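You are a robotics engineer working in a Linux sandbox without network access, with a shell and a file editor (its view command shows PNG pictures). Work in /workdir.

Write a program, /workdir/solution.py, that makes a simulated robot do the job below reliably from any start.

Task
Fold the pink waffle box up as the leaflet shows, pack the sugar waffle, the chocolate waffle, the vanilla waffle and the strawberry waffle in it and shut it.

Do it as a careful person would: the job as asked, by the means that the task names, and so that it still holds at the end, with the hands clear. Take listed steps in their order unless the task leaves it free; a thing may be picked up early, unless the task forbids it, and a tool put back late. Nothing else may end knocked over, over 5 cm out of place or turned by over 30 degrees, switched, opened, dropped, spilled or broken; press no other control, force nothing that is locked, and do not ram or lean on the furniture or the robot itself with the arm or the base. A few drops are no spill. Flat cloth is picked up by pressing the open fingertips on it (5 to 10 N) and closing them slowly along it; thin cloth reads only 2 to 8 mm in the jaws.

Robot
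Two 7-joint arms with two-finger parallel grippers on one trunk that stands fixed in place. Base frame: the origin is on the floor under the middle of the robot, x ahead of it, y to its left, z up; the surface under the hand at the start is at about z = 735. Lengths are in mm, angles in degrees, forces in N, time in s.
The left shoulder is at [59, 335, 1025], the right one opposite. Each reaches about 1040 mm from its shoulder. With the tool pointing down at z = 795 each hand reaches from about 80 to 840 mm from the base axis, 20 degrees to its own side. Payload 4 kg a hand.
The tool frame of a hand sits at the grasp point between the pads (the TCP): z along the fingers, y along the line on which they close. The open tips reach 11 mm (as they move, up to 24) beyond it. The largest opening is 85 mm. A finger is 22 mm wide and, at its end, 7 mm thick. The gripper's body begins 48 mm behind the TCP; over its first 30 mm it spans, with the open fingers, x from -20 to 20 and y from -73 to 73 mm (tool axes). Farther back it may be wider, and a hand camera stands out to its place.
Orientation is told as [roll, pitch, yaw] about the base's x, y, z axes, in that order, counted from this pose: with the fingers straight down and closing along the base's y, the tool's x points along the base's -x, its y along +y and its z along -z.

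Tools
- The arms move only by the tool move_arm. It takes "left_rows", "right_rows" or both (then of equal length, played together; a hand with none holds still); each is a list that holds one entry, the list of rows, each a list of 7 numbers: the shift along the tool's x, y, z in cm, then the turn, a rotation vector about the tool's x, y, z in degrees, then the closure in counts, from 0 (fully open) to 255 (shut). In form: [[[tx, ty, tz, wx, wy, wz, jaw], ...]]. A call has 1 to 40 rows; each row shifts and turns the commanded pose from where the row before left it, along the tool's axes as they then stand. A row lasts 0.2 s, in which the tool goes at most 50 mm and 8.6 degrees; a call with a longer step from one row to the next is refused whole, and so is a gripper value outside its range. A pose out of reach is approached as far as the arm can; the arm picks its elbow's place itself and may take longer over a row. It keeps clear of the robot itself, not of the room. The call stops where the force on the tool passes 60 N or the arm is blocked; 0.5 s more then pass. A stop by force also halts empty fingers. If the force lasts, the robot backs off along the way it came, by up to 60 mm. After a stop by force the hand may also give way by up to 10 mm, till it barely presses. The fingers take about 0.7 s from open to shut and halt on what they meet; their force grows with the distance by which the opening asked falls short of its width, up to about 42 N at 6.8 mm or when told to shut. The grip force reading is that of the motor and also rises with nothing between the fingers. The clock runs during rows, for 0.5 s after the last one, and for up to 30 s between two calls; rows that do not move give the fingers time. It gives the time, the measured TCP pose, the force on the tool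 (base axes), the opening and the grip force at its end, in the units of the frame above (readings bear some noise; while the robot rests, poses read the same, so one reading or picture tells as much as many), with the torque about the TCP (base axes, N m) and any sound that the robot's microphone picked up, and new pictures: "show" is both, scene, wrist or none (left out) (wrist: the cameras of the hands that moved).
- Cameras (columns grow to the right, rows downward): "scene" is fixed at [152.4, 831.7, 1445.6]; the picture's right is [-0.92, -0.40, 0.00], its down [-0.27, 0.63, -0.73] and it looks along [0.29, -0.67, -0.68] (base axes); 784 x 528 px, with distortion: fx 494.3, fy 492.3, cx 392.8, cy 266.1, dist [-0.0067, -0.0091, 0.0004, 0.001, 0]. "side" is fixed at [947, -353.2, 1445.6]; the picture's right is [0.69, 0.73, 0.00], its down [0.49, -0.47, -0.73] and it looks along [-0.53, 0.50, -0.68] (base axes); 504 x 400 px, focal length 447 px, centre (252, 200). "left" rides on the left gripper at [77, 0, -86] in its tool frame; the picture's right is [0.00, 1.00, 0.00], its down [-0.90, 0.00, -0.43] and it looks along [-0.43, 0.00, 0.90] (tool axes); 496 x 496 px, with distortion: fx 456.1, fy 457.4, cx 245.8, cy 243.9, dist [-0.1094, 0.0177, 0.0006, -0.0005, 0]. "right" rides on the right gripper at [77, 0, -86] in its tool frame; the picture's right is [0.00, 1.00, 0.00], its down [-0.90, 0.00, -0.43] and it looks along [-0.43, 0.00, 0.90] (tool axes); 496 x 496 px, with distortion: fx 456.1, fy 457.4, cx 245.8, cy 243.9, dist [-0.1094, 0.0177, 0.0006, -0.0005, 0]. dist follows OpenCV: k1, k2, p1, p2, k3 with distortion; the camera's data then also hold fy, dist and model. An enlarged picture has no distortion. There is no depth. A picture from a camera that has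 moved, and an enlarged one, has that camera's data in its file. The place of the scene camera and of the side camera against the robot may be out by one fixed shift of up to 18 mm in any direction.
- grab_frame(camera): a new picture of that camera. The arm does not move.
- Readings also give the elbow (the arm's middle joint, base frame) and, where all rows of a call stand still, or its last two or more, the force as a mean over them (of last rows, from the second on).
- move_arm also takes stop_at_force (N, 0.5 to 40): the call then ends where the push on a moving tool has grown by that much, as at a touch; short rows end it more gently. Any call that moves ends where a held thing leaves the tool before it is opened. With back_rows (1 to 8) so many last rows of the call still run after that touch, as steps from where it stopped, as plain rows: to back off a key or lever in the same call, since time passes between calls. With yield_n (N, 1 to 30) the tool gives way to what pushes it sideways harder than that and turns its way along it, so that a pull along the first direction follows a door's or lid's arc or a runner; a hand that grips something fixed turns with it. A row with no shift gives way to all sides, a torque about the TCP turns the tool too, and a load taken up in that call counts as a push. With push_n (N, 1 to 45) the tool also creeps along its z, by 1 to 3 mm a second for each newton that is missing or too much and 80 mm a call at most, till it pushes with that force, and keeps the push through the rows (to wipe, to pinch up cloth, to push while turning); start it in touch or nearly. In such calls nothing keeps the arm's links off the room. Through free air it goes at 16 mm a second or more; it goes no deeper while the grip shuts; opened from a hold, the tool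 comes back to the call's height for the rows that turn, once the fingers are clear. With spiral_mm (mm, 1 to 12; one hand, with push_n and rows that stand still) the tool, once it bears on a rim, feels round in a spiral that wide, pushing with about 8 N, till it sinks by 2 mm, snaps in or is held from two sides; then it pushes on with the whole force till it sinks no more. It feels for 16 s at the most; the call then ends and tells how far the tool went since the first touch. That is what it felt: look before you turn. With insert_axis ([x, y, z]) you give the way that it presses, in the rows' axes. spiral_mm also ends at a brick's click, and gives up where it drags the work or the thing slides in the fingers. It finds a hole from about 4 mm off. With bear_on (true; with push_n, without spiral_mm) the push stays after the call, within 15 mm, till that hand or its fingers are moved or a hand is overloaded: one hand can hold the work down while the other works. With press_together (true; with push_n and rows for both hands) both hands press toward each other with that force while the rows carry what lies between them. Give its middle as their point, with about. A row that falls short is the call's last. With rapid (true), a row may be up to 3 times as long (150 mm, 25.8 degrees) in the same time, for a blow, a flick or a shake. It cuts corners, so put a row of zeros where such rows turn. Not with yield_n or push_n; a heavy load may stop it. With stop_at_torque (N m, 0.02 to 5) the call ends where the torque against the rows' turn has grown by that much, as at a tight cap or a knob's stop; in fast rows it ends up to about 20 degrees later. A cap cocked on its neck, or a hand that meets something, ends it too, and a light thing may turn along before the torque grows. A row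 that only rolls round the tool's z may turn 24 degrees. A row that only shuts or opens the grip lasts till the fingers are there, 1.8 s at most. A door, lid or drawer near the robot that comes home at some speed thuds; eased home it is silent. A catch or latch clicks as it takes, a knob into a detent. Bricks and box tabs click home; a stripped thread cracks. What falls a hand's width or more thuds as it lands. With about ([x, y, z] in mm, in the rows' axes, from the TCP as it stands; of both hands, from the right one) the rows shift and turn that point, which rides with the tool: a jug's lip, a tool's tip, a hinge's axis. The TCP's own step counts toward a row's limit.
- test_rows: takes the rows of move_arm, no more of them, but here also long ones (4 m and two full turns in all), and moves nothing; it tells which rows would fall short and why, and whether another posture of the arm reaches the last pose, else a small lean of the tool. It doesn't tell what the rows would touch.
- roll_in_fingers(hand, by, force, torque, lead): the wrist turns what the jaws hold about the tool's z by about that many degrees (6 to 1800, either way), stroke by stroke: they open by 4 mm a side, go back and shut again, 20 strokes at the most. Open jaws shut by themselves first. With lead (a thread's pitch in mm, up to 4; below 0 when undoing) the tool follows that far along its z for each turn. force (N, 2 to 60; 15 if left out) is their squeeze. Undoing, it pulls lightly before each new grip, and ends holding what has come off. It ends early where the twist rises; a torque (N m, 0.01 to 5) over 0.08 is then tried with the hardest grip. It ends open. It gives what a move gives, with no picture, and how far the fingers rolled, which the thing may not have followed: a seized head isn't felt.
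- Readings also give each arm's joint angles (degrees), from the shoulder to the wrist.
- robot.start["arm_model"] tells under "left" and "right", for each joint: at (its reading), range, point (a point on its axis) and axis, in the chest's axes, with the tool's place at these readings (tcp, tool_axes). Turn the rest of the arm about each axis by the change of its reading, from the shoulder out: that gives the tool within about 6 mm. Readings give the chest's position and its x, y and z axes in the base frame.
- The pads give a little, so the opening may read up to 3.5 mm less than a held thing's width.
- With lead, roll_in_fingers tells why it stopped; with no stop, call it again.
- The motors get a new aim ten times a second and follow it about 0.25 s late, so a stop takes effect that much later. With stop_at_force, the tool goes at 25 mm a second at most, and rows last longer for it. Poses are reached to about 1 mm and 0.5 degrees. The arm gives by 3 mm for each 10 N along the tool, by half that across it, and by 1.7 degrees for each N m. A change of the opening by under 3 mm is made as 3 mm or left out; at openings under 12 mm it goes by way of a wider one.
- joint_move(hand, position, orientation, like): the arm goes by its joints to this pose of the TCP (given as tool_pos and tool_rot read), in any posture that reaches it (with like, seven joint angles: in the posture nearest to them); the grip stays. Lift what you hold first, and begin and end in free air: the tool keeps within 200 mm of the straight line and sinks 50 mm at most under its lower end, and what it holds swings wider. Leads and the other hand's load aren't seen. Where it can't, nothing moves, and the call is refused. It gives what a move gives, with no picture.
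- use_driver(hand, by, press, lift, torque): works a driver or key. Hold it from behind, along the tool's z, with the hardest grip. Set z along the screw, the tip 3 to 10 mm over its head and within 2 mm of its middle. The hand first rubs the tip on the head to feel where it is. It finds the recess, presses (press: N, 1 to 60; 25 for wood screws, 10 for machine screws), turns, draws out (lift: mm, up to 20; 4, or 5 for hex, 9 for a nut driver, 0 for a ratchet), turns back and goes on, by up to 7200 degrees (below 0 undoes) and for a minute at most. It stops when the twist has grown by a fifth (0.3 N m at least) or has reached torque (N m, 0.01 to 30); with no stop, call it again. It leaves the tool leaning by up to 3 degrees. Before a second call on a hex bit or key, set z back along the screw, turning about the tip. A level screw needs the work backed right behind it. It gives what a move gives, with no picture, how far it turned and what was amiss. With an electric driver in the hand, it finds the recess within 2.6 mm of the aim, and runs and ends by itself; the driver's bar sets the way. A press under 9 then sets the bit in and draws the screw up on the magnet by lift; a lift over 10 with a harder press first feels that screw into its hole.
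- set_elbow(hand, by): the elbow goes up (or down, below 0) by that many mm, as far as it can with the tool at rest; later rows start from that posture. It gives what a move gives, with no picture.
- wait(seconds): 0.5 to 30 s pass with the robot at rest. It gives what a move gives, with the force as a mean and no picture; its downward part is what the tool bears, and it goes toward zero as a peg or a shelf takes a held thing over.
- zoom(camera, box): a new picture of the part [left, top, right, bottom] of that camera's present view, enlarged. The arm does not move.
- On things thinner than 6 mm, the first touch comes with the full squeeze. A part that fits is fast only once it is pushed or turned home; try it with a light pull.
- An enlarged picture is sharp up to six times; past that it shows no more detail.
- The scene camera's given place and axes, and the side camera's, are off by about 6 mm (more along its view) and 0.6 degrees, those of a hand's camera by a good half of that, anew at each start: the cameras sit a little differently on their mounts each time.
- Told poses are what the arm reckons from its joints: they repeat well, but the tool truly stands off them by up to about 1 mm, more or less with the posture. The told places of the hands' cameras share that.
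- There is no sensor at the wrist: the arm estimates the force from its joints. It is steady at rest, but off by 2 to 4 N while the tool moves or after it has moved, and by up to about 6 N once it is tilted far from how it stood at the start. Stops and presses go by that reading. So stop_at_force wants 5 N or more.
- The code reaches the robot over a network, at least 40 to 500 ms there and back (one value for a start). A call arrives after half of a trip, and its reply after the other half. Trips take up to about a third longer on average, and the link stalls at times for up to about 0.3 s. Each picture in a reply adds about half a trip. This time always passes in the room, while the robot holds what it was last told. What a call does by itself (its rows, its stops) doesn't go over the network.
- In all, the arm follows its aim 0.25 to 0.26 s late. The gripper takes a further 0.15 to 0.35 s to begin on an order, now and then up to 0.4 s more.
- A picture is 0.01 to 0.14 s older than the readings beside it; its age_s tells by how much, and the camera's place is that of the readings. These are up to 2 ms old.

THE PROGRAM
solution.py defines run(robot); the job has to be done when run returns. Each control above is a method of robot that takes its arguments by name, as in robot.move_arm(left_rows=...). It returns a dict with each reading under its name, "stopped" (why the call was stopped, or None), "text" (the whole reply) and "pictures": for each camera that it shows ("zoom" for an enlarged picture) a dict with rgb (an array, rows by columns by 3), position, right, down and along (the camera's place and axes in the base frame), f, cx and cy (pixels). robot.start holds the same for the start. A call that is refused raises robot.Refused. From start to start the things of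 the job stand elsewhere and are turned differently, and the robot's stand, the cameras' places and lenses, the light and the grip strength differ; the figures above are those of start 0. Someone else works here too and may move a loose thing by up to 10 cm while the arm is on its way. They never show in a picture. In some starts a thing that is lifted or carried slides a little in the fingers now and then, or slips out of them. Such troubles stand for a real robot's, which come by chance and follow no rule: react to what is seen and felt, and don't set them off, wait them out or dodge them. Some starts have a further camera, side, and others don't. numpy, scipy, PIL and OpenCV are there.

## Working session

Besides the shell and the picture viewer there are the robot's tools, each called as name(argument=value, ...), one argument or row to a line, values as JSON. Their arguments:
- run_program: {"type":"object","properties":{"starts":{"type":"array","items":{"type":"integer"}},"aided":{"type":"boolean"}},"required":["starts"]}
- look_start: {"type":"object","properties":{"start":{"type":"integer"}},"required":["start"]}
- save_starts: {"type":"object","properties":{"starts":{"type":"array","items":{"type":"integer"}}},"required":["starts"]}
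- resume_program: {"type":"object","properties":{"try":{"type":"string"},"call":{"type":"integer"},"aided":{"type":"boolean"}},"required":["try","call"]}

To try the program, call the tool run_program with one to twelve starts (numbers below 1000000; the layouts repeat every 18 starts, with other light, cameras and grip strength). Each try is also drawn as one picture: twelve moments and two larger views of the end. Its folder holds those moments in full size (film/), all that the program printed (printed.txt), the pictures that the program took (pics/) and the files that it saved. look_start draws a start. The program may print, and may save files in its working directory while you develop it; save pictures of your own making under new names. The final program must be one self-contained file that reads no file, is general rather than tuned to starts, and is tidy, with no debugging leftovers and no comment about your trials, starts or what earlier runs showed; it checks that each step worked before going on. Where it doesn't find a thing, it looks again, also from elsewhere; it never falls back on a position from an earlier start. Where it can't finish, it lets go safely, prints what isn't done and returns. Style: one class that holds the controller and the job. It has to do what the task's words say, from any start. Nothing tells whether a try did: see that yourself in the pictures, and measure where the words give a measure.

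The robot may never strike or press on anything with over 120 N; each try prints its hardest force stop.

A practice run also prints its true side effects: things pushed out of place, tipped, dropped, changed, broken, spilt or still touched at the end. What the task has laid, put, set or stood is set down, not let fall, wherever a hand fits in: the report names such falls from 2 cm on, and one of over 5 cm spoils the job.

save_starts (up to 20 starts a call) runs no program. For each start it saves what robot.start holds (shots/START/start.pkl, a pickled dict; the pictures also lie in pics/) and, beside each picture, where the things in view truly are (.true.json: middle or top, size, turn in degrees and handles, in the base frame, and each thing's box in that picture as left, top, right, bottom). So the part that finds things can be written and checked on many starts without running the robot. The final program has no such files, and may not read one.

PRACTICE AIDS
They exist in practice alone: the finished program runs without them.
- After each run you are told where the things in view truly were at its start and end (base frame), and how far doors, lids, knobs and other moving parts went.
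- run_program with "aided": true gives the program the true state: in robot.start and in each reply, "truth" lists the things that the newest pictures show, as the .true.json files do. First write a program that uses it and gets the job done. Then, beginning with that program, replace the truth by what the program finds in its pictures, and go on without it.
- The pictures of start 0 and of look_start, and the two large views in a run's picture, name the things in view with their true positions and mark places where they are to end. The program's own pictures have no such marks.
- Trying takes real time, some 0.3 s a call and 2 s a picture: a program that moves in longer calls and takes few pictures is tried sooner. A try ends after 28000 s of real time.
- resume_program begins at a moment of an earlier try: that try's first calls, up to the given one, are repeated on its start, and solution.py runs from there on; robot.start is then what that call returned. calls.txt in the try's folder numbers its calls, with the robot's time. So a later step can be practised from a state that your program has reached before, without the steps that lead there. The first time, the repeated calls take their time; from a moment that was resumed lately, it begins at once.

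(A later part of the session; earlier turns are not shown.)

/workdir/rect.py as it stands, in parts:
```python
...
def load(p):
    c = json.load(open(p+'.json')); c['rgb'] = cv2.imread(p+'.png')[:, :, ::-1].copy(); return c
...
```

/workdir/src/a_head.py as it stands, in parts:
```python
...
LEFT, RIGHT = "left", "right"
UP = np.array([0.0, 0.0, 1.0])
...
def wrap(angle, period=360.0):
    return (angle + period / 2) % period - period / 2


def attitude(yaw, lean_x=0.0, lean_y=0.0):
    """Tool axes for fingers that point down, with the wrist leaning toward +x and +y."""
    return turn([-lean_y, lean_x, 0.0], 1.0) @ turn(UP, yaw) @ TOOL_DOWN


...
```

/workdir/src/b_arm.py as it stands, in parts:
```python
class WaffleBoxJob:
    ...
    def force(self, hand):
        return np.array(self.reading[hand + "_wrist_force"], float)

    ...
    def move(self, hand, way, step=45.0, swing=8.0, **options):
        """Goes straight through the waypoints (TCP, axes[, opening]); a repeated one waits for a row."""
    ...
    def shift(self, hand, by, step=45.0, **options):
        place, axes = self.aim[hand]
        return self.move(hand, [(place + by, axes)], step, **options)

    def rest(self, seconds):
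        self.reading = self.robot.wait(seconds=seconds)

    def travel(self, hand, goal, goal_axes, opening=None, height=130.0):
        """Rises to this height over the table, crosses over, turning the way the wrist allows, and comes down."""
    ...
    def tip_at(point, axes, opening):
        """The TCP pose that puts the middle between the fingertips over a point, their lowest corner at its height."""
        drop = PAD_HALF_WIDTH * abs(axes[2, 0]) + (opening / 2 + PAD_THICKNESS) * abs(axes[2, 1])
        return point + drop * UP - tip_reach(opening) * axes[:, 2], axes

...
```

```bash
cd /workdir && ls && cat src/a_head.py src/b_arm.py
```

```text
build.py
exp.py
handview.py
lib.py
off.py
p.sh
pics
rect.py
runs
shots
solution.py
src
start0
view
"""Folds a roll-front waffle box from its flat blank, packs four waffles in it and shuts it.

Box frame: origin on the table under the middle of the box's floor, y from the front wall to the lid,
x across, z up. Lengths are in mm, angles in degrees, forces in N.
"""
import cv2
import numpy as np
from scipy.optimize import least_squares
from scipy.spatial.transform import Rotation

LEFT, RIGHT = "left", "right"
UP = np.array([0.0, 0.0, 1.0])
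TOOL_DOWN = np.diag([-1.0, 1.0, -1.0])

# The blank, measured between the middles of its creases.
CARD = 2.0
HALF_X, HALF_Y = 106.3, 85.5
WALL = 48.5
EAR_Y, EAR = 82.7, 56.0
RIM, INNER = 5.7, 45.5
LID, LID_HALF_X, WING, FLAP = 160.5, 102.0, 38.5, 40.0
LID_Y = HALF_Y + WALL

# The gripper.
FULL_OPENING = 85.0
PAD_HALF_WIDTH, PAD_THICKNESS = 11.0, 6.5
GIVE_SIDEWAYS = 0.7
MIDDLE_YAW = {LEFT: 120.0, RIGHT: -100.0}


class Trouble(Exception):
    """A step could not be done."""


def sin(angle):
    return np.sin(np.radians(angle))


def cos(angle):
    return np.cos(np.radians(angle))


def turn(axis, angle):
    """The matrix of a turn about an axis."""
    return Rotation.from_rotvec(np.radians(angle) * np.asarray(axis, float)).as_matrix()


def wrap(angle, period=360.0):
    return (angle + period / 2) % period - period / 2


def attitude(yaw, lean_x=0.0, lean_y=0.0):
    """Tool axes for fingers that point down, with the wrist leaning toward +x and +y."""
    return turn([-lean_y, lean_x, 0.0], 1.0) @ turn(UP, yaw) @ TOOL_DOWN


def attitude_of(axes):
    """The yaw and the two leans that give these tool axes."""
    back = -axes[:, 2]
    lean = np.degrees(np.arccos(np.clip(back[2], -1, 1))) * back[:2] / max(np.hypot(*back[:2]), 1e-9)
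    upright = turn([lean[1], -lean[0], 0.0], 1.0) @ axes @ TOOL_DOWN
    return np.array([np.degrees(np.arctan2(upright[1, 0], upright[0, 0])), *lean])


def tip_reach(opening):
    """How far the fingertips stand beyond the TCP."""
    return 23.7 - 0.94 * (56.96 - np.sqrt(57.15 ** 2 - (opening / 2 - 4.7) ** 2))


class WaffleBoxJob:
    """The controller of the two arms and the job that they do."""

    def __init__(self, robot):
        self.robot = robot
        self.reading = robot.start
        self.arms = robot.start["arm_model"]
        self.aim = {hand: self.pose(hand) for hand in (LEFT, RIGHT)}
        self.opening = {hand: FULL_OPENING for hand in (LEFT, RIGHT)}
        self.table = 735.0
        self.box = np.zeros(3)

    # ---------------------------------------------------------------- arms

    def pose(self, hand):
        """The measured TCP and tool axes."""
        angles = Rotation.from_euler("xyz", self.reading[hand + "_tool_rot"], degrees=True)
        return np.array(self.reading[hand + "_tool_pos"], float), angles.as_matrix() @ TOOL_DOWN

    def force(self, hand):
        return np.array(self.reading[hand + "_wrist_force"], float)

    def joints(self, hand):
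        return np.array(self.reading[hand + "_joint angles"], float)

    def kinematics(self, hand, joints):
        """The TCP, the tool axes, and each joint's point and axis at these joint angles."""
        arm = self.arms[hand]
        axes = np.array(self.reading["chest axes"], float).T
        shift = np.array(self.reading["chest position"], float)
        points, directions = [], []
        steps = Rotation.from_rotvec(np.radians(joints - arm["at"])[:, None] * np.array(arm["axis"])).as_matrix()
        for point, axis, step in zip(arm["point"], arm["axis"], steps):
            points.append(axes @ point + shift)
            directions.append(axes @ axis)
            axes = axes @ step
            shift = points[-1] - axes @ point
        return axes @ arm["tcp"] + shift, axes @ np.array(arm["tool_axes"]).T, np.array(points), np.array(directions)

    def follow(self, hand, poses, joints=None):
        """The joint angles with which the arm would go through these poses, ignoring its limits."""
        joints = self.joints(hand) if joints is None else joints
        result = []
        for place, axes in poses:
            for _ in range(3):
                tcp, now, points, directions = self.kinematics(hand, joints)
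                error = np.r_[(place - tcp) / 300, Rotation.from_matrix(axes @ now.T).as_rotvec()]
                jacobian = np.vstack([np.cross(directions, tcp - points).T / 300, directions.T])
                joints = joints + np.degrees(jacobian.T @ np.linalg.solve(jacobian @ jacobian.T + 1e-3 * np.eye(6), error))
            result.append(joints)
        return np.array(result)

    def move(self, hand, way, step=45.0, swing=8.0, **options):
        """Goes straight through the waypoints (TCP, axes[, opening]); a repeated one waits for a row."""
        place, axes = self.aim[hand]
        rows = []
        for goal, goal_axes, *opening in way:
            self.opening[hand] = opening[0] if opening else self.opening[hand]
            jaw = int(round(255 * (1 - self.opening[hand] / FULL_OPENING)))
            rotation = Rotation.from_matrix(axes.T @ goal_axes).as_rotvec(degrees=True)
            count = int(max(1, np.ceil(np.linalg.norm(goal - place) / step), np.ceil(np.linalg.norm(rotation) / swing)))
            for i in range(count):
                shift = (axes @ turn(rotation, i / count)).T @ (goal - place) / count
                rows.append([*map(float, shift / 10), *map(float, rotation / count), jaw])
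            place, axes = goal, goal_axes
        self.aim[hand] = place, axes
        for first in range(0, len(rows), 40):
            self.reading = self.robot.move_arm(**{hand + "_rows": [rows[first:first + 40]]}, **options)
            if self.reading["stopped"] or "out of reach" in self.reading["text"]:
                self.aim[hand] = self.pose(hand)
                return False
        return True

    def shift(self, hand, by, step=45.0, **options):
        place, axes = self.aim[hand]
        return self.move(hand, [(place + by, axes)], step, **options)

    def rest(self, seconds):
        self.reading = self.robot.wait(seconds=seconds)

    def travel(self, hand, goal, goal_axes, opening=None, height=130.0):
        """Rises to this height over the table, crosses over, turning the way the wrist allows, and comes down."""
        place, axes = self.aim[hand]
        level = self.table + height + tip_reach(0.0)
        start = np.array([place[0], place[1], max(place[2], level)])
        end = np.array([goal[0], goal[1], max(goal[2], level)])
        first, last = attitude_of(axes), attitude_of(goal_axes)
        first[0], last[0] = MIDDLE_YAW[hand] + wrap(np.array([first[0], last[0]]) - MIDDLE_YAW[hand])
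        count = int(max(np.linalg.norm(end - start) / 44, np.linalg.norm(last - first) / 7.8)) + 1
        way = [(start + t * (end - start), attitude(*(first + t * (last - first)))) for t in np.linspace(0, 1, count + 1)]
        opening = self.opening[hand] if opening is None else opening
        way = [way[0]] + [(*pose, opening) for pose in way[1:] + [(goal, goal_axes)]]
        if not self.move(hand, way):
            raise Trouble(f"the {hand} hand did not get to its place")

    # ---------------------------------------------------------------- box frame

    def at(self, x, y, z):
        """A point of the box frame in the base frame."""
        return np.array([*self.box[:2], self.table]) + turn(UP, self.box[2]) @ [x, y, z]

    def axes(self, yaw, lean_x=0.0, lean_y=0.0):
        """An attitude that is told in the box frame."""
        return turn(UP, self.box[2]) @ attitude(yaw, lean_x, lean_y)

    @staticmethod
    def tip_at(point, axes, opening):
        """The TCP pose that puts the middle between the fingertips over a point, their lowest corner at its height."""
        drop = PAD_HALF_WIDTH * abs(axes[2, 0]) + (opening / 2 + PAD_THICKNESS) * abs(axes[2, 1])
        return point + drop * UP - tip_reach(opening) * axes[:, 2], axes

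    def hold(self, hand, x, y, axes, push=34.0, against=(0.0, 0.0), height=70.0):
        """Presses the card on the table with both fingertips, till that hand is moved again.

        The arm pushes sideways as it gives; that push is taken out, or turned against the one to come.
        """
        self.travel(hand, *self.tip_at(self.at(x, y, CARD + 3), axes, FULL_OPENING), FULL_OPENING, height)
        free = self.force(hand)
        press = dict(push_n=push, bear_on=True, insert_axis=[float(v) for v in -UP @ axes])
        self.move(hand, [self.aim[hand]] * 4, **press)
        sideways = (self.force(hand) - free - turn(UP, self.box[2]) @ [*against, 0.0]) * [1, 1, 0]
        self.move(hand, [(self.aim[hand][0] + GIVE_SIDEWAYS * sideways, axes)] * 3, **press)
        self.aim[hand] = self.pose(hand)

    def lift_off(self, hand):
        """Takes a hand that presses straight off the card."""
        for _ in range(3):
            done = self.shift(hand, 25.0 * UP, step=12.5)
            self.aim[hand] = self.pose(hand)
            if done or self.aim[hand][0][2] > self.table + 20:
                break

    def drag(self, hand, goal, side=1):
        """Takes the box by a standing side wall and slides it to a new pose (x, y, yaw)."""
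        axes = self.axes(90 if hand == LEFT else -90)
        over = self.tip_at(self.at(side * (HALF_X + 4), 0, 14), axes, 0.0)
        self.travel(hand, *over, 45.0, height=70.0)
        place = over[0] + self.at(-4 * side, 0, 0) - self.at(0, 0, 0)
        self.move(hand, [(*over, 20.0), (place, axes, 0.0)] + [(place, axes)] * 4)
        origin = self.at(0, 0, 0)
        change = np.r_[goal[:2] - self.box[:2], 0.0]
        swing = wrap(goal[2] - self.box[2])
        way = [(origin + t * change + turn(UP, t * swing) @ (place - origin), turn(UP, t * swing) @ axes)
               for t in np.linspace(0, 1, 2 + int(max(np.linalg.norm(change) / 20, abs(swing) / 4)))]
        self.box = np.array(goal, float)
        self.move(hand, way + way[-1:] + [(*way[-1], 45.0)] * 4)
```

```bash
cd /workdir && cat src/d_fold.py src/dev.py exp.py build.py p.sh; ls runs; ls runs/002_start8/pics runs/003_start8/pics
```

```text
    # ---------------------------------------------------------------- folding

    def flap_poses(self, hinge, outward, yaw, opening):
        """Gives a function for the poses of a hand that works on a flap with the sides of its two fingers.

        Its arguments: how far the fingers' near sides stand out from the crease, the height of their tips,
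        by how much the first finger is higher than the second, and by how much it is nearer to the crease.
        """
        outward = turn(UP, self.box[2]) @ [*outward, 0.0]
        along = np.cross(UP, outward)
        span = opening + PAD_THICKNESS

        def pose(out, height, higher=0.0, nearer=0.0):
            axes = turn(outward, np.degrees(higher / span)) @ turn(UP, np.degrees(nearer / span)) @ self.axes(yaw)
            point = self.at(*hinge, height) + outward * (out + PAD_HALF_WIDTH)
            return point - tip_reach(opening) * axes[:, 2], axes

        return pose, outward, along

    def catch_edge(self, hand, pose, outward, length, opening, push=9.0, height=70.0):
        """Gets the fingers' sides behind the edge of a flap that lies flat on the table.

        One finger bears on the edge and lifts it by friction; then the other, still down on the table,
        takes the edge over well above its tip. Gives the table's height, the edge's distance from the
        crease, and the rows of that handover.
        """
        lead = 5.0
        self.travel(hand, *pose(length + 10, 5.0, -0.8, lead), opening, height)
        free = self.force(hand)
        self.move(hand, [pose(length + 10, -5.0, -0.8, lead)], step=2.5, stop_at_force=6.0)
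        floor = self.pose(hand)[0][2] - pose(length + 10, 0.0, -0.8, lead)[0][2] - 0.4
        out = length + lead / 2 - push * GIVE_SIDEWAYS
        self.move(hand, [pose(length + 8, floor, -0.8, lead), pose(out, floor, -0.8, lead)], step=2.5)
        for _ in range(2):
            missing = push - (self.force(hand) - free) @ outward
            if abs(missing) < 2.0:
                break
            out -= np.clip(missing * GIVE_SIDEWAYS, -4, 4)
            self.move(hand, [pose(out, floor, -0.8, lead)], step=2.5)
        way = [pose(out - 0.4 * t, floor + 3.5 * t, -0.8 + 7 * t, lead) for t in np.linspace(0.25, 1, 4)]
        way += [pose(out - 0.4, floor + 3.5, 6.2, lead * t) for t in np.linspace(0.5, -1, 4)]
        way += [pose(out - 1.0 - 0.5 * t, floor + 3.5 + 2.5 * t, 6.2 * (1 - t), -lead) for t in np.linspace(0.33, 1, 3)]
        return floor, out - lead / 2 + push * GIVE_SIDEWAYS, way

    def fold_flap(self, hand, hinge, outward, length, angle, yaw, opening=70.0, dwell=7.0):
        """Folds a flat flap over to this angle and keeps it there till the crease has set."""
        pose, outward, _ = self.flap_poses(hinge, outward, yaw, opening)
        floor, edge, way = self.catch_edge(hand, pose, outward, length, opening)
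        overlap = 9.0
        for a in np.arange(25.0, 86.0, 6.0):
            squeeze = np.interp(a, [25, 45, 85], [6.5, 5.0, 1.0])
            way.append(pose(length * cos(a) + (edge - length) - squeeze, floor + length * sin(a) - overlap))
        radius = length - overlap - 2
        over = [pose(radius * cos(a) + (edge - length) - 1.0 * sin(a), floor + 1 + radius * sin(a) + 0.5 * cos(a))
                for a in np.linspace(92, angle, 2 + int((angle - 92) / 8))]
        self.move(hand, way + over)
        self.rest(dwell)
        self.move(hand, over[::-2] + [pose(18.0, floor + radius), pose(18.0, floor + length + 12)])

    def fold_ear(self, hand, side, end, axes, angle, dwell):
        """Swings an ear inward with one finger, while the other backs its side wall from outside."""
        def pose(a, opening, gap=0.0):
            pushing = min(1.0, a / 90.0)
            inward = 40 * sin(a) - (gap + 10.0) * (1 - pushing) - PAD_THICKNESS * (a <= 90) * pushing
            along = 40 * cos(a) + PAD_HALF_WIDTH * pushing
            middle = self.at(side * (HALF_X - inward + opening / 2), end * (EAR_Y + along), 17.0)
            return (*self.tip_at(middle, axes, opening), opening)

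        def backed(a):
            return max(40 * sin(a) + 2.0, 16.0)

        self.travel(hand, *pose(0.0, 50.0, 14.0), height=70.0)
        way = [pose(a, 50.0) for a in np.linspace(0, 105, 8)]
        way += [pose(a, backed(a) + 6 * (angle - a) / (angle - 105)) for a in np.linspace(105, angle, 5)[1:]]
        self.move(hand, way)
        self.rest(dwell)
        self.move(hand, [pose(120.0, 50.0), pose(100.0, 50.0), pose(80.0, 50.0), pose(62.0, 50.0)])

    def raise_front(self, hand):
        """Lifts the front wall, with the rim and the inner wall that hang on it, off the table and stands it up."""
        length, opening = WALL + RIM + INNER, 60.0
        pose, outward, _ = self.flap_poses((0, -HALF_Y), (0, -1), -90.0, opening)
        floor, edge, way = self.catch_edge(hand, pose, outward, length, opening, push=7.0)
        for a in np.arange(11.0, 88.0, 4.0):
            radius = np.interp(a, [10, 30], [length - 1, length - 3])
            squeeze = np.interp(a, [10, 45, 85], [5.0, 4.0, 1.0])
            overlap = np.interp(a, [10, 50, 85], [9.0, 11.0, 18.0])
            way.append(pose(radius * cos(a) + (edge - length) - squeeze, floor + radius * sin(a) - overlap))
        self.move(hand, way)
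        self.rest(2.0)
        self.move(hand, [pose(40.0, 70.0), pose(100.0, 55.0), pose(115.0, 55.0)], step=20.0)

    def roll_front(self, hand):
        """Rolls the inner wall over the ears with one finger, while the other backs the front wall, and pinches it home."""
        axes = self.axes(0, -8)

        def pose(inner, height, opening):
            return (*self.tip_at(self.at(0, inner - opening / 2, height), axes, opening), opening)

        self.move(hand, [pose(-190.0, 55.0, 40.0)])
        way = [pose(-150.0, 62.0, 40.0), pose(-118.0, 74.0, 40.0)]
        way += [pose(-83 + 38 * cos(a) - PAD_THICKNESS, 51 + 33 * sin(a), 40.0) for a in np.linspace(95, 0, 9)]
        self.move(hand, way, step=12.0)
        self.hook("flat")
        self.move(hand, [pose(-49.0, 42.0, 38.0)], step=5.0)
        self.hook("42")
        self.move(hand, [pose(-49.0, 32.0, 38.0)], step=5.0)
        self.hook("32")
        self.move(hand, [pose(-49.0, 9.0, 38.0)], step=6.0)
        self.hook("down")
        self.move(hand, [pose(-HALF_Y - CARD / 2 + opening, 9.0, opening) for opening in np.linspace(34, 4, 7)] + [pose(-80.5, 9.0, 4.0)] * 4)
        self.hook("pinched")
        self.move(hand, [pose(-68.0, 10.0, 30.0)] * 3 + [pose(-68.0, 80.0, 30.0)])

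# ======================================================================== development only
np.set_printoptions(precision=1, suppress=True, linewidth=220)
PIV = {'right side': (106.3, 0), 'left side': (-106.3, 0), 'back wall': (0, 85.5), 'front wall': (0, -85.5)}
class Spy:
    def __init__(s, robot, arm_model):
        s.r = robot; s.start = dict(robot.start); s.start.setdefault('arm_model', arm_model); s.Refused = robot.Refused; s.job = None; s.n = CALL0; s.truth = {}
    def __getattr__(s, name):
        f = getattr(s.r, name)
        def call(**k):
            r = f(**k); s.n += 1; j = s.job
            open('texts.txt', 'a').write(f'### {s.n} {name}\n' + r['text'] + '\n')
            if r.get('truth'): s.truth = {x['name'].replace('pink waffle box ', ''): x for x in r['truth']}
            if name in ('move_arm', 'joint_move', 'set_elbow'):
                for h in (LEFT, RIGHT):
                    if h + '_rows' in k or k.get('hand') == h:
                        Rb = turn(UP, j.box[2]); p = np.array(r[h + '_tool_pos'])
                        R = Rotation.from_euler('xyz', r[h + '_tool_rot'], degrees=True).as_matrix() @ TOOL_DOWN
                        tip = Rb.T @ (p + tip_reach(min(85, r[h + '_width'])) * R[:, 2] - j.at(0, 0, 0))
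                        print(f"#{s.n} {r['clock']:.0f}s {h[0]} tip", tip, 'lag', Rb.T @ (j.aim[h][0] - p), 'att', attitude_of(Rb.T @ R), 'F', Rb.T @ r[h + '_wrist_force'], f"w{r[h + '_width']} g{r[h + '_gripper_force']}", 'q', np.round(r[h + '_joint angles']).astype(int), (r['stopped'] or '')[:70] if 'as much as' not in (r['stopped'] or '') else 'touch')
                        LOG.append(dict(n=s.n, hand=h, rows=k.get(h + '_rows'), q=r[h + '_joint angles'], p=r[h + '_tool_pos'], rot=r[h + '_tool_rot'], F=r[h + '_wrist_force'], stopped=r['stopped'], clock=r['clock']))
            if name not in ('grab_frame', 'zoom'):
                for l in r['text'].split('\n'):
                    if l.split(':')[0] not in r and ('allow a turn' not in l or 'out of reach' in l) and 'as much as' not in l or 'out of reach' in l: print('     >', l[:500])
                extra = {a: b for a, b in r.items() if a not in s.start and a not in ('stopped', 'text', 'pictures', 'truth') and 'mean' not in a and 'reach' not in a and 'allow' not in a and 'still' not in a and 'stopped' not in a}
                if extra: print('     +', str(extra)[:300])
            return r
        return call
LOG = []
class Dev(WaffleBoxJob):
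    def true_box(s):
        T = s.robot.truth; b = T.get('pink waffle box')
        if not b: return None
        A = [(0, 0)]; P = [b['centre'][:2]]
        for k, v in PIV.items():
            if k in T: A.append(v); P.append(T[k]['pivot'][:2])
        A = np.array(A, float); P = np.array(P, float)
        f = lambda x: np.r_[(A @ turn(UP, x[2])[:2, :2].T + x[:2] - P).ravel(), x[2] - b['yaw']]
        return least_squares(f, [*b['centre'][:2], b['yaw']]).x
    def report(s, tag=''):
        T = s.robot.truth; b = T.get('pink waffle box'); t = s.true_box()
        print(f'== {tag} #{s.robot.n} box', t, 'est-true', None if t is None else s.box - t, 'tilt', b and b['tilt'], ' '.join(f"{''.join(w[0] for w in k.split()) if ' ' in k else k}={v['now']}" for k, v in sorted(T.items()) if abs(v.get('now', 0)) > .4))
    def peek(s, tag='', cam='side', take=True):
        if cam not in CAMS: cam = 'scene'
        s.robot.grab_frame(camera=cam); s.report(tag)
        if take and s.true_box() is not None: s.box = s.true_box()
    def mark(s, name):
        st = {k: v for k, v in s.__dict__.items() if k not in ('robot', 'reading')}
        import pickle; pickle.dump(dict(state=st, n=s.robot.n, reading={k: v for k, v in s.reading.items() if k not in ('pictures', 'truth', 'scene', 'side', 'left', 'right')}), open(f'mark_{name}.pkl', 'wb'))
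        print(f'@@ MARK {name} call {s.robot.n} clock {s.reading["clock"]}')
def run(robot):
    import json, pickle, base64
    global CALL0, CAMS
    saved = pickle.loads(base64.b64decode(STATE)) if STATE else None
    CALL0 = saved['n'] if saved else 0
    CAMS = ['left', 'right', 'scene', 'side']
    spy = Spy(robot, saved and saved['state']['arms'])
    if saved: spy.start = {**saved['reading'], **spy.start}
    j = Dev(spy); spy.job = j
    if saved: j.__dict__.update(saved['state'])
    try:
        script(j)
    except Trouble as e:
        print('TROUBLE', e)
    finally:
        json.dump(LOG, open('log.json', 'w'))
def script(j):
    Dev.hook = lambda s, tag: s.peek(tag, take=False)
    j.roll_front(RIGHT)
    j.peek('rolled'); j.peek('rolled', 'scene'); j.mark('rolled')
import sys, glob, base64, pickle
# usage: build.py script.py [run_dir mark]
parts = sorted(glob.glob('src/[a-z]_*.py'))
txt = ''.join(open(p).read() for p in parts if not p.endswith('z_run.py'))
state = None
if len(sys.argv) > 2:
    raw = open(glob.glob(f'runs/{sys.argv[2]}*')[0] + f'/mark_{sys.argv[3]}.pkl', 'rb').read()
    state = base64.b64encode(raw).decode(); print('resume at call', pickle.loads(raw)['n'])
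txt += open('src/dev.py').read() + f'\nSTATE = {state!r}\n' + open(sys.argv[1]).read()
open('solution.py', 'w').write(txt); compile(txt, 'solution.py', 'exec')
#!/bin/bash
# print the log of the newest (or given) run compactly
d=${1:-$(ls -d runs/* | tail -1)}
cut -c1-${2:-330} $d/printed.txt
002_start8
003_start8
004_start1
005_start1
006_start1
007_start1
008_start1
009_start1
010_start1
011_start1
012_start1
013_start1
014_start1
015_start1
015_start8
016_start1
017_start1
018_start1
019_start1
020_start1
021_start1
runs/002_start8/pics:
000_left.json
000_left.png
000_right.json
000_right.png
000_scene.json
000_scene.png
000_side.json
000_side.png
001_zoom.json
001_zoom.png
002_zoom.json
002_zoom.png
003_zoom.json
003_zoom.png
004_zoom.json
004_zoom.png
005_zoom.json
005_zoom.png

runs/003_start8/pics:
000_left.json
000_left.png
000_right.json
000_right.png
000_scene.json
000_scene.png
000_side.json
000_side.png
001_left.json
001_left.png
002_left.json
002_left.png
003_zoom.json
003_zoom.png
004_zoom.json
004_zoom.png
006_zoom.json
006_zoom.png
007_zoom.json
007_zoom.png
008_left.json
008_left.png
009_zoom.json
009_zoom.png
011_zoom.json
011_zoom.png
012_zoom.json
012_zoom.png
013_zoom.json
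013_zoom.png
014_left.json
014_left.png
014_scene.json
014_scene.png
015_zoom.json
015_zoom.png
```

```bash
cd /workdir && python3 -c "
from PIL import Image
import glob
fs=sorted(glob.glob('runs/002_start8/pics/*_zoom.png'))
for f in fs: print(f, Image.open(f).size)
fs=sorted(glob.glob('runs/003_start8/pics/*_zoom.png'))
for f in fs: print(f, Image.open(f).size)
"; ls view
```

```text
runs/002_start8/pics/001_zoom.png (784, 527)
runs/002_start8/pics/002_zoom.png (784, 527)
runs/002_start8/pics/003_zoom.png (784, 527)
runs/002_start8/pics/004_zoom.png (784, 527)
runs/002_start8/pics/005_zoom.png (784, 527)
runs/003_start8/pics/003_zoom.png (496, 496)
runs/003_start8/pics/004_zoom.png (496, 496)
runs/003_start8/pics/006_zoom.png (496, 496)
runs/003_start8/pics/007_zoom.png (496, 496)
runs/003_start8/pics/009_zoom.png (496, 496)
runs/003_start8/pics/011_zoom.png (496, 496)
runs/003_start8/pics/012_zoom.png (496, 496)
runs/003_start8/pics/013_zoom.png (496, 496)
runs/003_start8/pics/015_zoom.png (496, 496)
a.png
o.png
o1.png
scenes0.png
scenes1.png
```

View /workdir/runs/002_start8/pics/001_zoom.png

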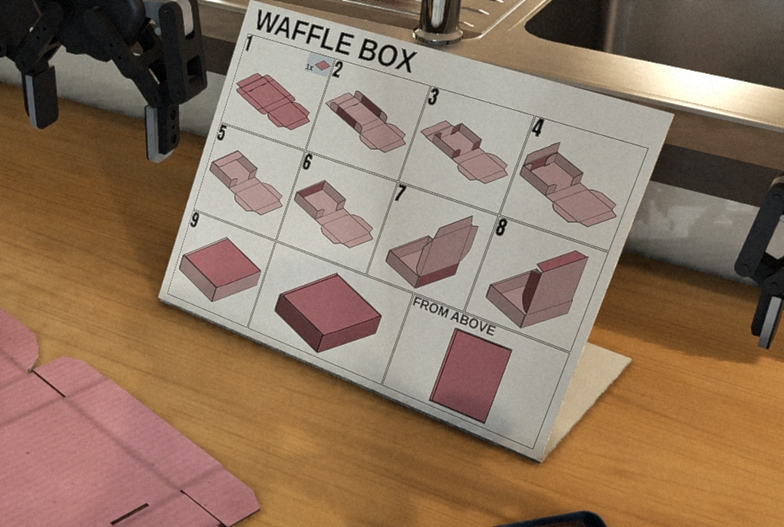

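```bash
cd /workdir && python3 -c "
from PIL import Image
import glob
fs=sorted(glob.glob('runs/003_start8/pics/*_zoom.png'))
W=Image.new('RGB',(496*3,496*3))
for i,f in enumerate(fs): W.paste(Image.open(f),(496*(i%3),496*(i//3)))
W.save('view/a.png')
fs=sorted(glob.glob('runs/002_start8/pics/*_zoom.png'))[1:]
W=Image.new('RGB',(784*2,527*2))
for i,f in enumerate(fs): W.paste(Image.open(f),(784*(i%2),527*(i//2)))
W.save('view/o.png')
"
```

```text
(no output)
```

View /workdir/view/o.png

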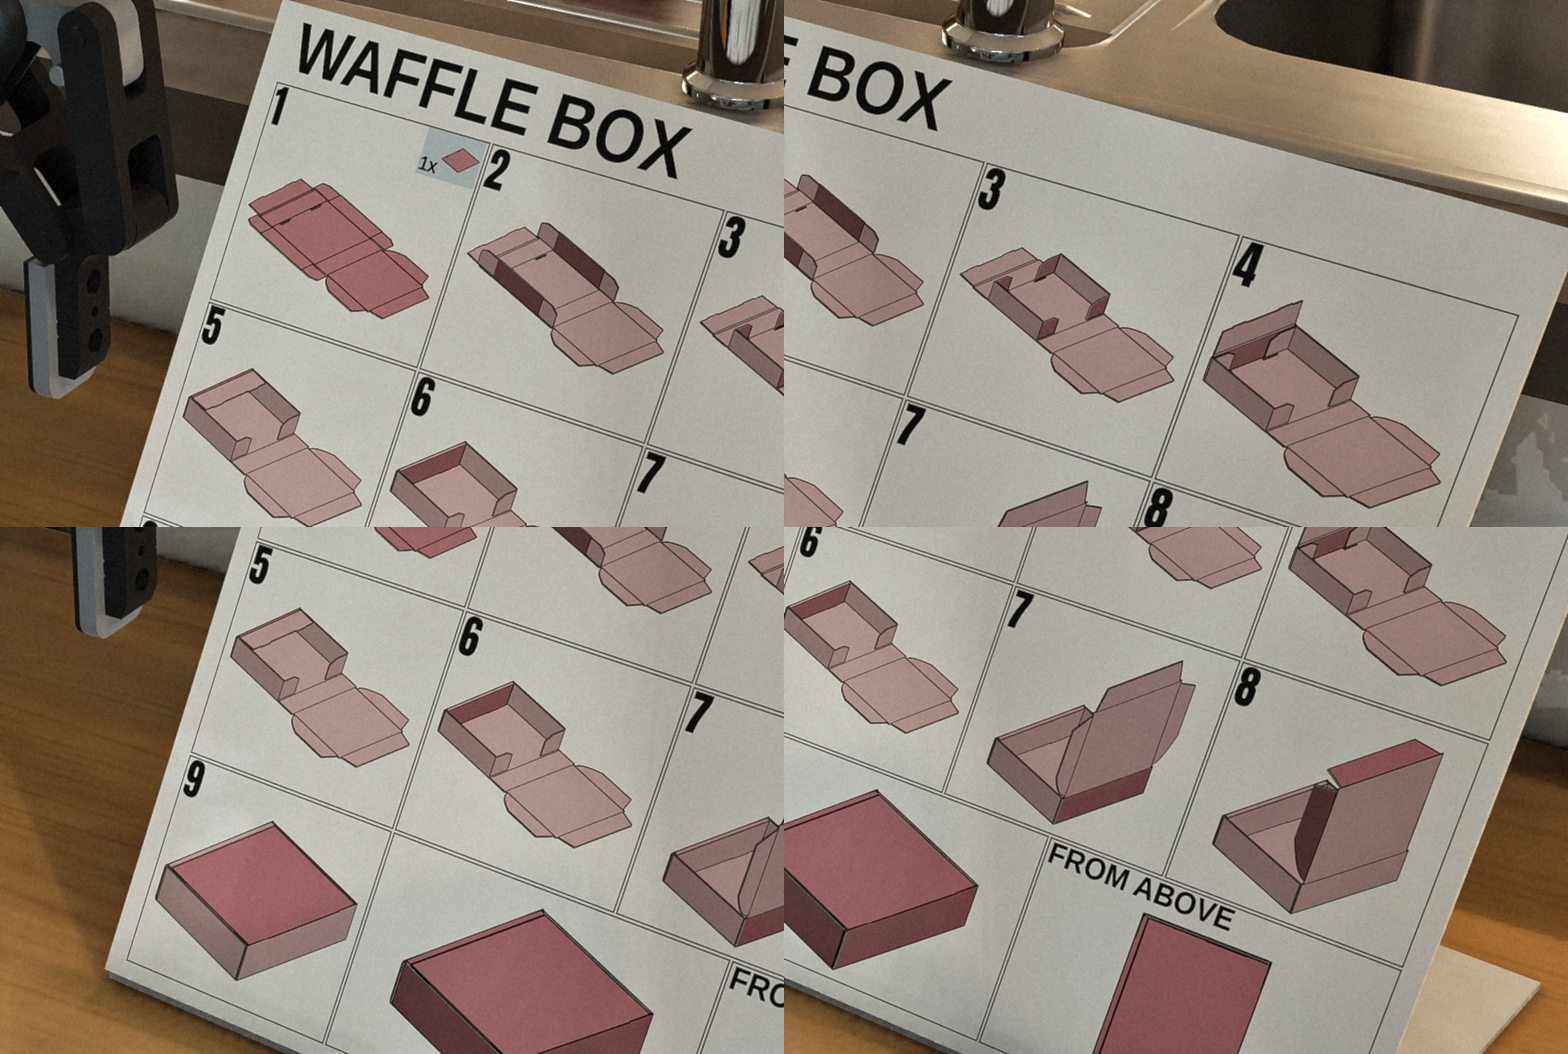

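```bash
cd /workdir && python3 - <<'E'
import json
d=json.load(open('shots/1/pics/000_scene.true.json'))
for t in (d if isinstance(d,list) else d.get('things',d)):
    print(t)
E
cat > exp.py <<'E'
def script(j):
    j.robot.grab_frame(camera='scene')
    T = dict(j.robot.truth)
    for name, under in (('sugar waffle', 1.0), ('chocolate waffle', 2.5), ('vanilla waffle', 5.0), ('strawberry waffle', 12.0)):
        t = T[name]; print(name, t)
        size = t['size']; yaw = t['yaw'] + (0 if size[0] > size[1] else 90); w = min(size[:2])
        yaw = -45 + wrap(yaw + 45, 180)
        ax = attitude(yaw)
        c = np.array([*t['centre'][:2], 739.0 + 4])
        p = j.tip_at(c, ax, w)
        j.travel(RIGHT, *p, 68.0, height=50.0)
        for o in ([w + 3, w - under] if under < 3 else [w + 3, w, w - under]):
            j.move(RIGHT, [(*p, o)]); print('   asked', o)
        j.rest(1.0); print('   rest', j.reading['right_width'], j.reading['right_gripper_force'], j.force(RIGHT))
        j.shift(RIGHT, 30 * UP, step=15.0)
        j.rest(1.0); print('   up', j.reading['right_width'], j.reading['right_gripper_force'], j.force(RIGHT))
        j.robot.grab_frame(camera='right'); print('   now', j.robot.truth.get(name))
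        j.shift(RIGHT, -30 * UP, step=15.0)
        j.move(RIGHT, [(*p, 68.0)])
    j.shift(RIGHT, 200 * UP)
    j.robot.grab_frame(camera='right')
E
python3 build.py exp.py
```

```text
{'name': 'pink waffle box', 'centre': [380.0, 149.0, 736.0], 'size': [212.0, 171.0, 2.0], 'yaw': -6.0, 'tilt': 0, 'foot_top_z': [735.0, 737.0], 'box': [221, 179, 405, 321]}
{'name': 'sugar waffle', 'centre': [392.0, -152.0, 749.0], 'size': [84.0, 55.0, 20.0], 'yaw': 135.0, 'tilt': 0, 'foot_top_z': [739.0, 759.0], 'box': [446, 329, 516, 375]}
{'name': 'pink waffle box inside', 'top': [380.0, 150.0, 737.0], 'size': [186.0, 136.0], 'yaw': -6.0}
{'name': 'chocolate waffle', 'centre': [336.0, -204.0, 749.0], 'size': [84.0, 55.0, 20.0], 'yaw': 130.0, 'tilt': 0, 'foot_top_z': [739.0, 759.0], 'box': [451, 381, 523, 429]}
{'name': 'vanilla waffle', 'centre': [470.0, -235.0, 749.0], 'size': [84.0, 55.0, 20.0], 'yaw': 132.0, 'tilt': 0, 'foot_top_z': [739.0, 759.0], 'box': [532, 327, 604, 372]}
{'name': 'strawberry waffle', 'centre': [415.0, -287.0, 749.0], 'size': [84.0, 55.0, 20.0], 'yaw': 136.0, 'tilt': 0, 'foot_top_z': [739.0, 759.0], 'box': [540, 378, 618, 429]}
{'name': 'pink waffle box right side', 'centre': [510.0, 136.0, 736.0], 'moves': 'turns', 'axis': [-0.1, -0.99, 0.0], 'pivot': [485.0, 138.0, 736.0], 'now': 0.0, 'shut_open': [90.0, 0.0], 'box': [333, 166, 427, 238]}
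{'name': 'waffle box leaflet', 'centre': [738.0, 118.0, 868.0], 'size': [420.0, 193.0, 265.0], 'yaw': -92.0, 'tilt': 0, 'foot_top_z': [735.0, 1000.0], 'box': [351, -2, 647, 227]}
{'name': 'pink waffle box right front ear', 'centre': [498.0, 24.0, 736.0], 'handles': [[491.0, 2.0, 736.0]], 'moves': 'turns', 'axis': [-0.99, 0.1, 0.0], 'pivot': [502.0, 53.0, 736.0], 'now': -0.0, 'shut_open': [90.0, 0.0], 'box': [405, 223, 449, 261]}
{'name': 'pink waffle box right back ear', 'centre': [521.0, 244.0, 736.0], 'handles': [[518.0, 265.0, 736.0]], 'moves': 'turns', 'axis': [0.99, -0.1, 0.0], 'pivot': [519.0, 218.0, 736.0], 'now': 0.0, 'shut_open': [90.0, 0.0], 'box': [313, 152, 355, 179]}
{'name': 'pink waffle box front wall', 'centre': [368.0, 39.0, 736.0], 'moves': 'turns', 'axis': [-0.99, 0.1, 0.0], 'pivot': [371.0, 64.0, 736.0], 'now': -0.0, 'shut_open': [90.0, 0.0], 'box': [291, 240, 428, 345]}
{'name': 'pink waffle box wall top', 'centre': [366.0, 13.0, 736.0], 'moves': 'turns', 'axis': [-0.99, 0.1, 0.0], 'pivot': [366.0, 16.0, 736.0], 'now': -0.0, 'shut_open': [90.0, 0.0], 'box': [315, 260, 429, 345]}
{'name': 'pink waffle box back wall', 'centre': [391.0, 258.0, 736.0], 'moves': 'turns', 'axis': [0.99, -0.1, 0.0], 'pivot': [388.0, 234.0, 736.0], 'now': -0.0, 'shut_open': [90.0, 0.0], 'box': [203, 163, 332, 249]}
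{'name': 'pink waffle box inner wall', 'centre': [363.0, -14.0, 736.0], 'handles': [[361.0, -30.0, 736.0]], 'moves': 'turns', 'axis': [-0.99, 0.1, 0.0], 'pivot': [365.0, 10.0, 736.0], 'now': -0.0, 'shut_open': [90.0, 0.0], 'box': [317, 262, 450, 367]}
{'name': 'pink waffle box right lid wing', 'centre': [523.0, 354.0, 736.0], 'handles': [[538.0, 364.0, 736.0]], 'moves': 'turns', 'axis': [-0.1, -0.99, 0.0], 'pivot': [504.0, 353.0, 736.0], 'now': 0.0, 'shut_open': [90.0, 0.0], 'box': [256, 112, 315, 162]}
{'name': 'waffle tray', 'centre': [403.0, -219.0, 741.0], 'size': [170.0, 250.0, 12.0], 'yaw': 43.0, 'tilt': 0, 'foot_top_z': [735.0, 747.0], 'box': [426, 319, 639, 446]}
```

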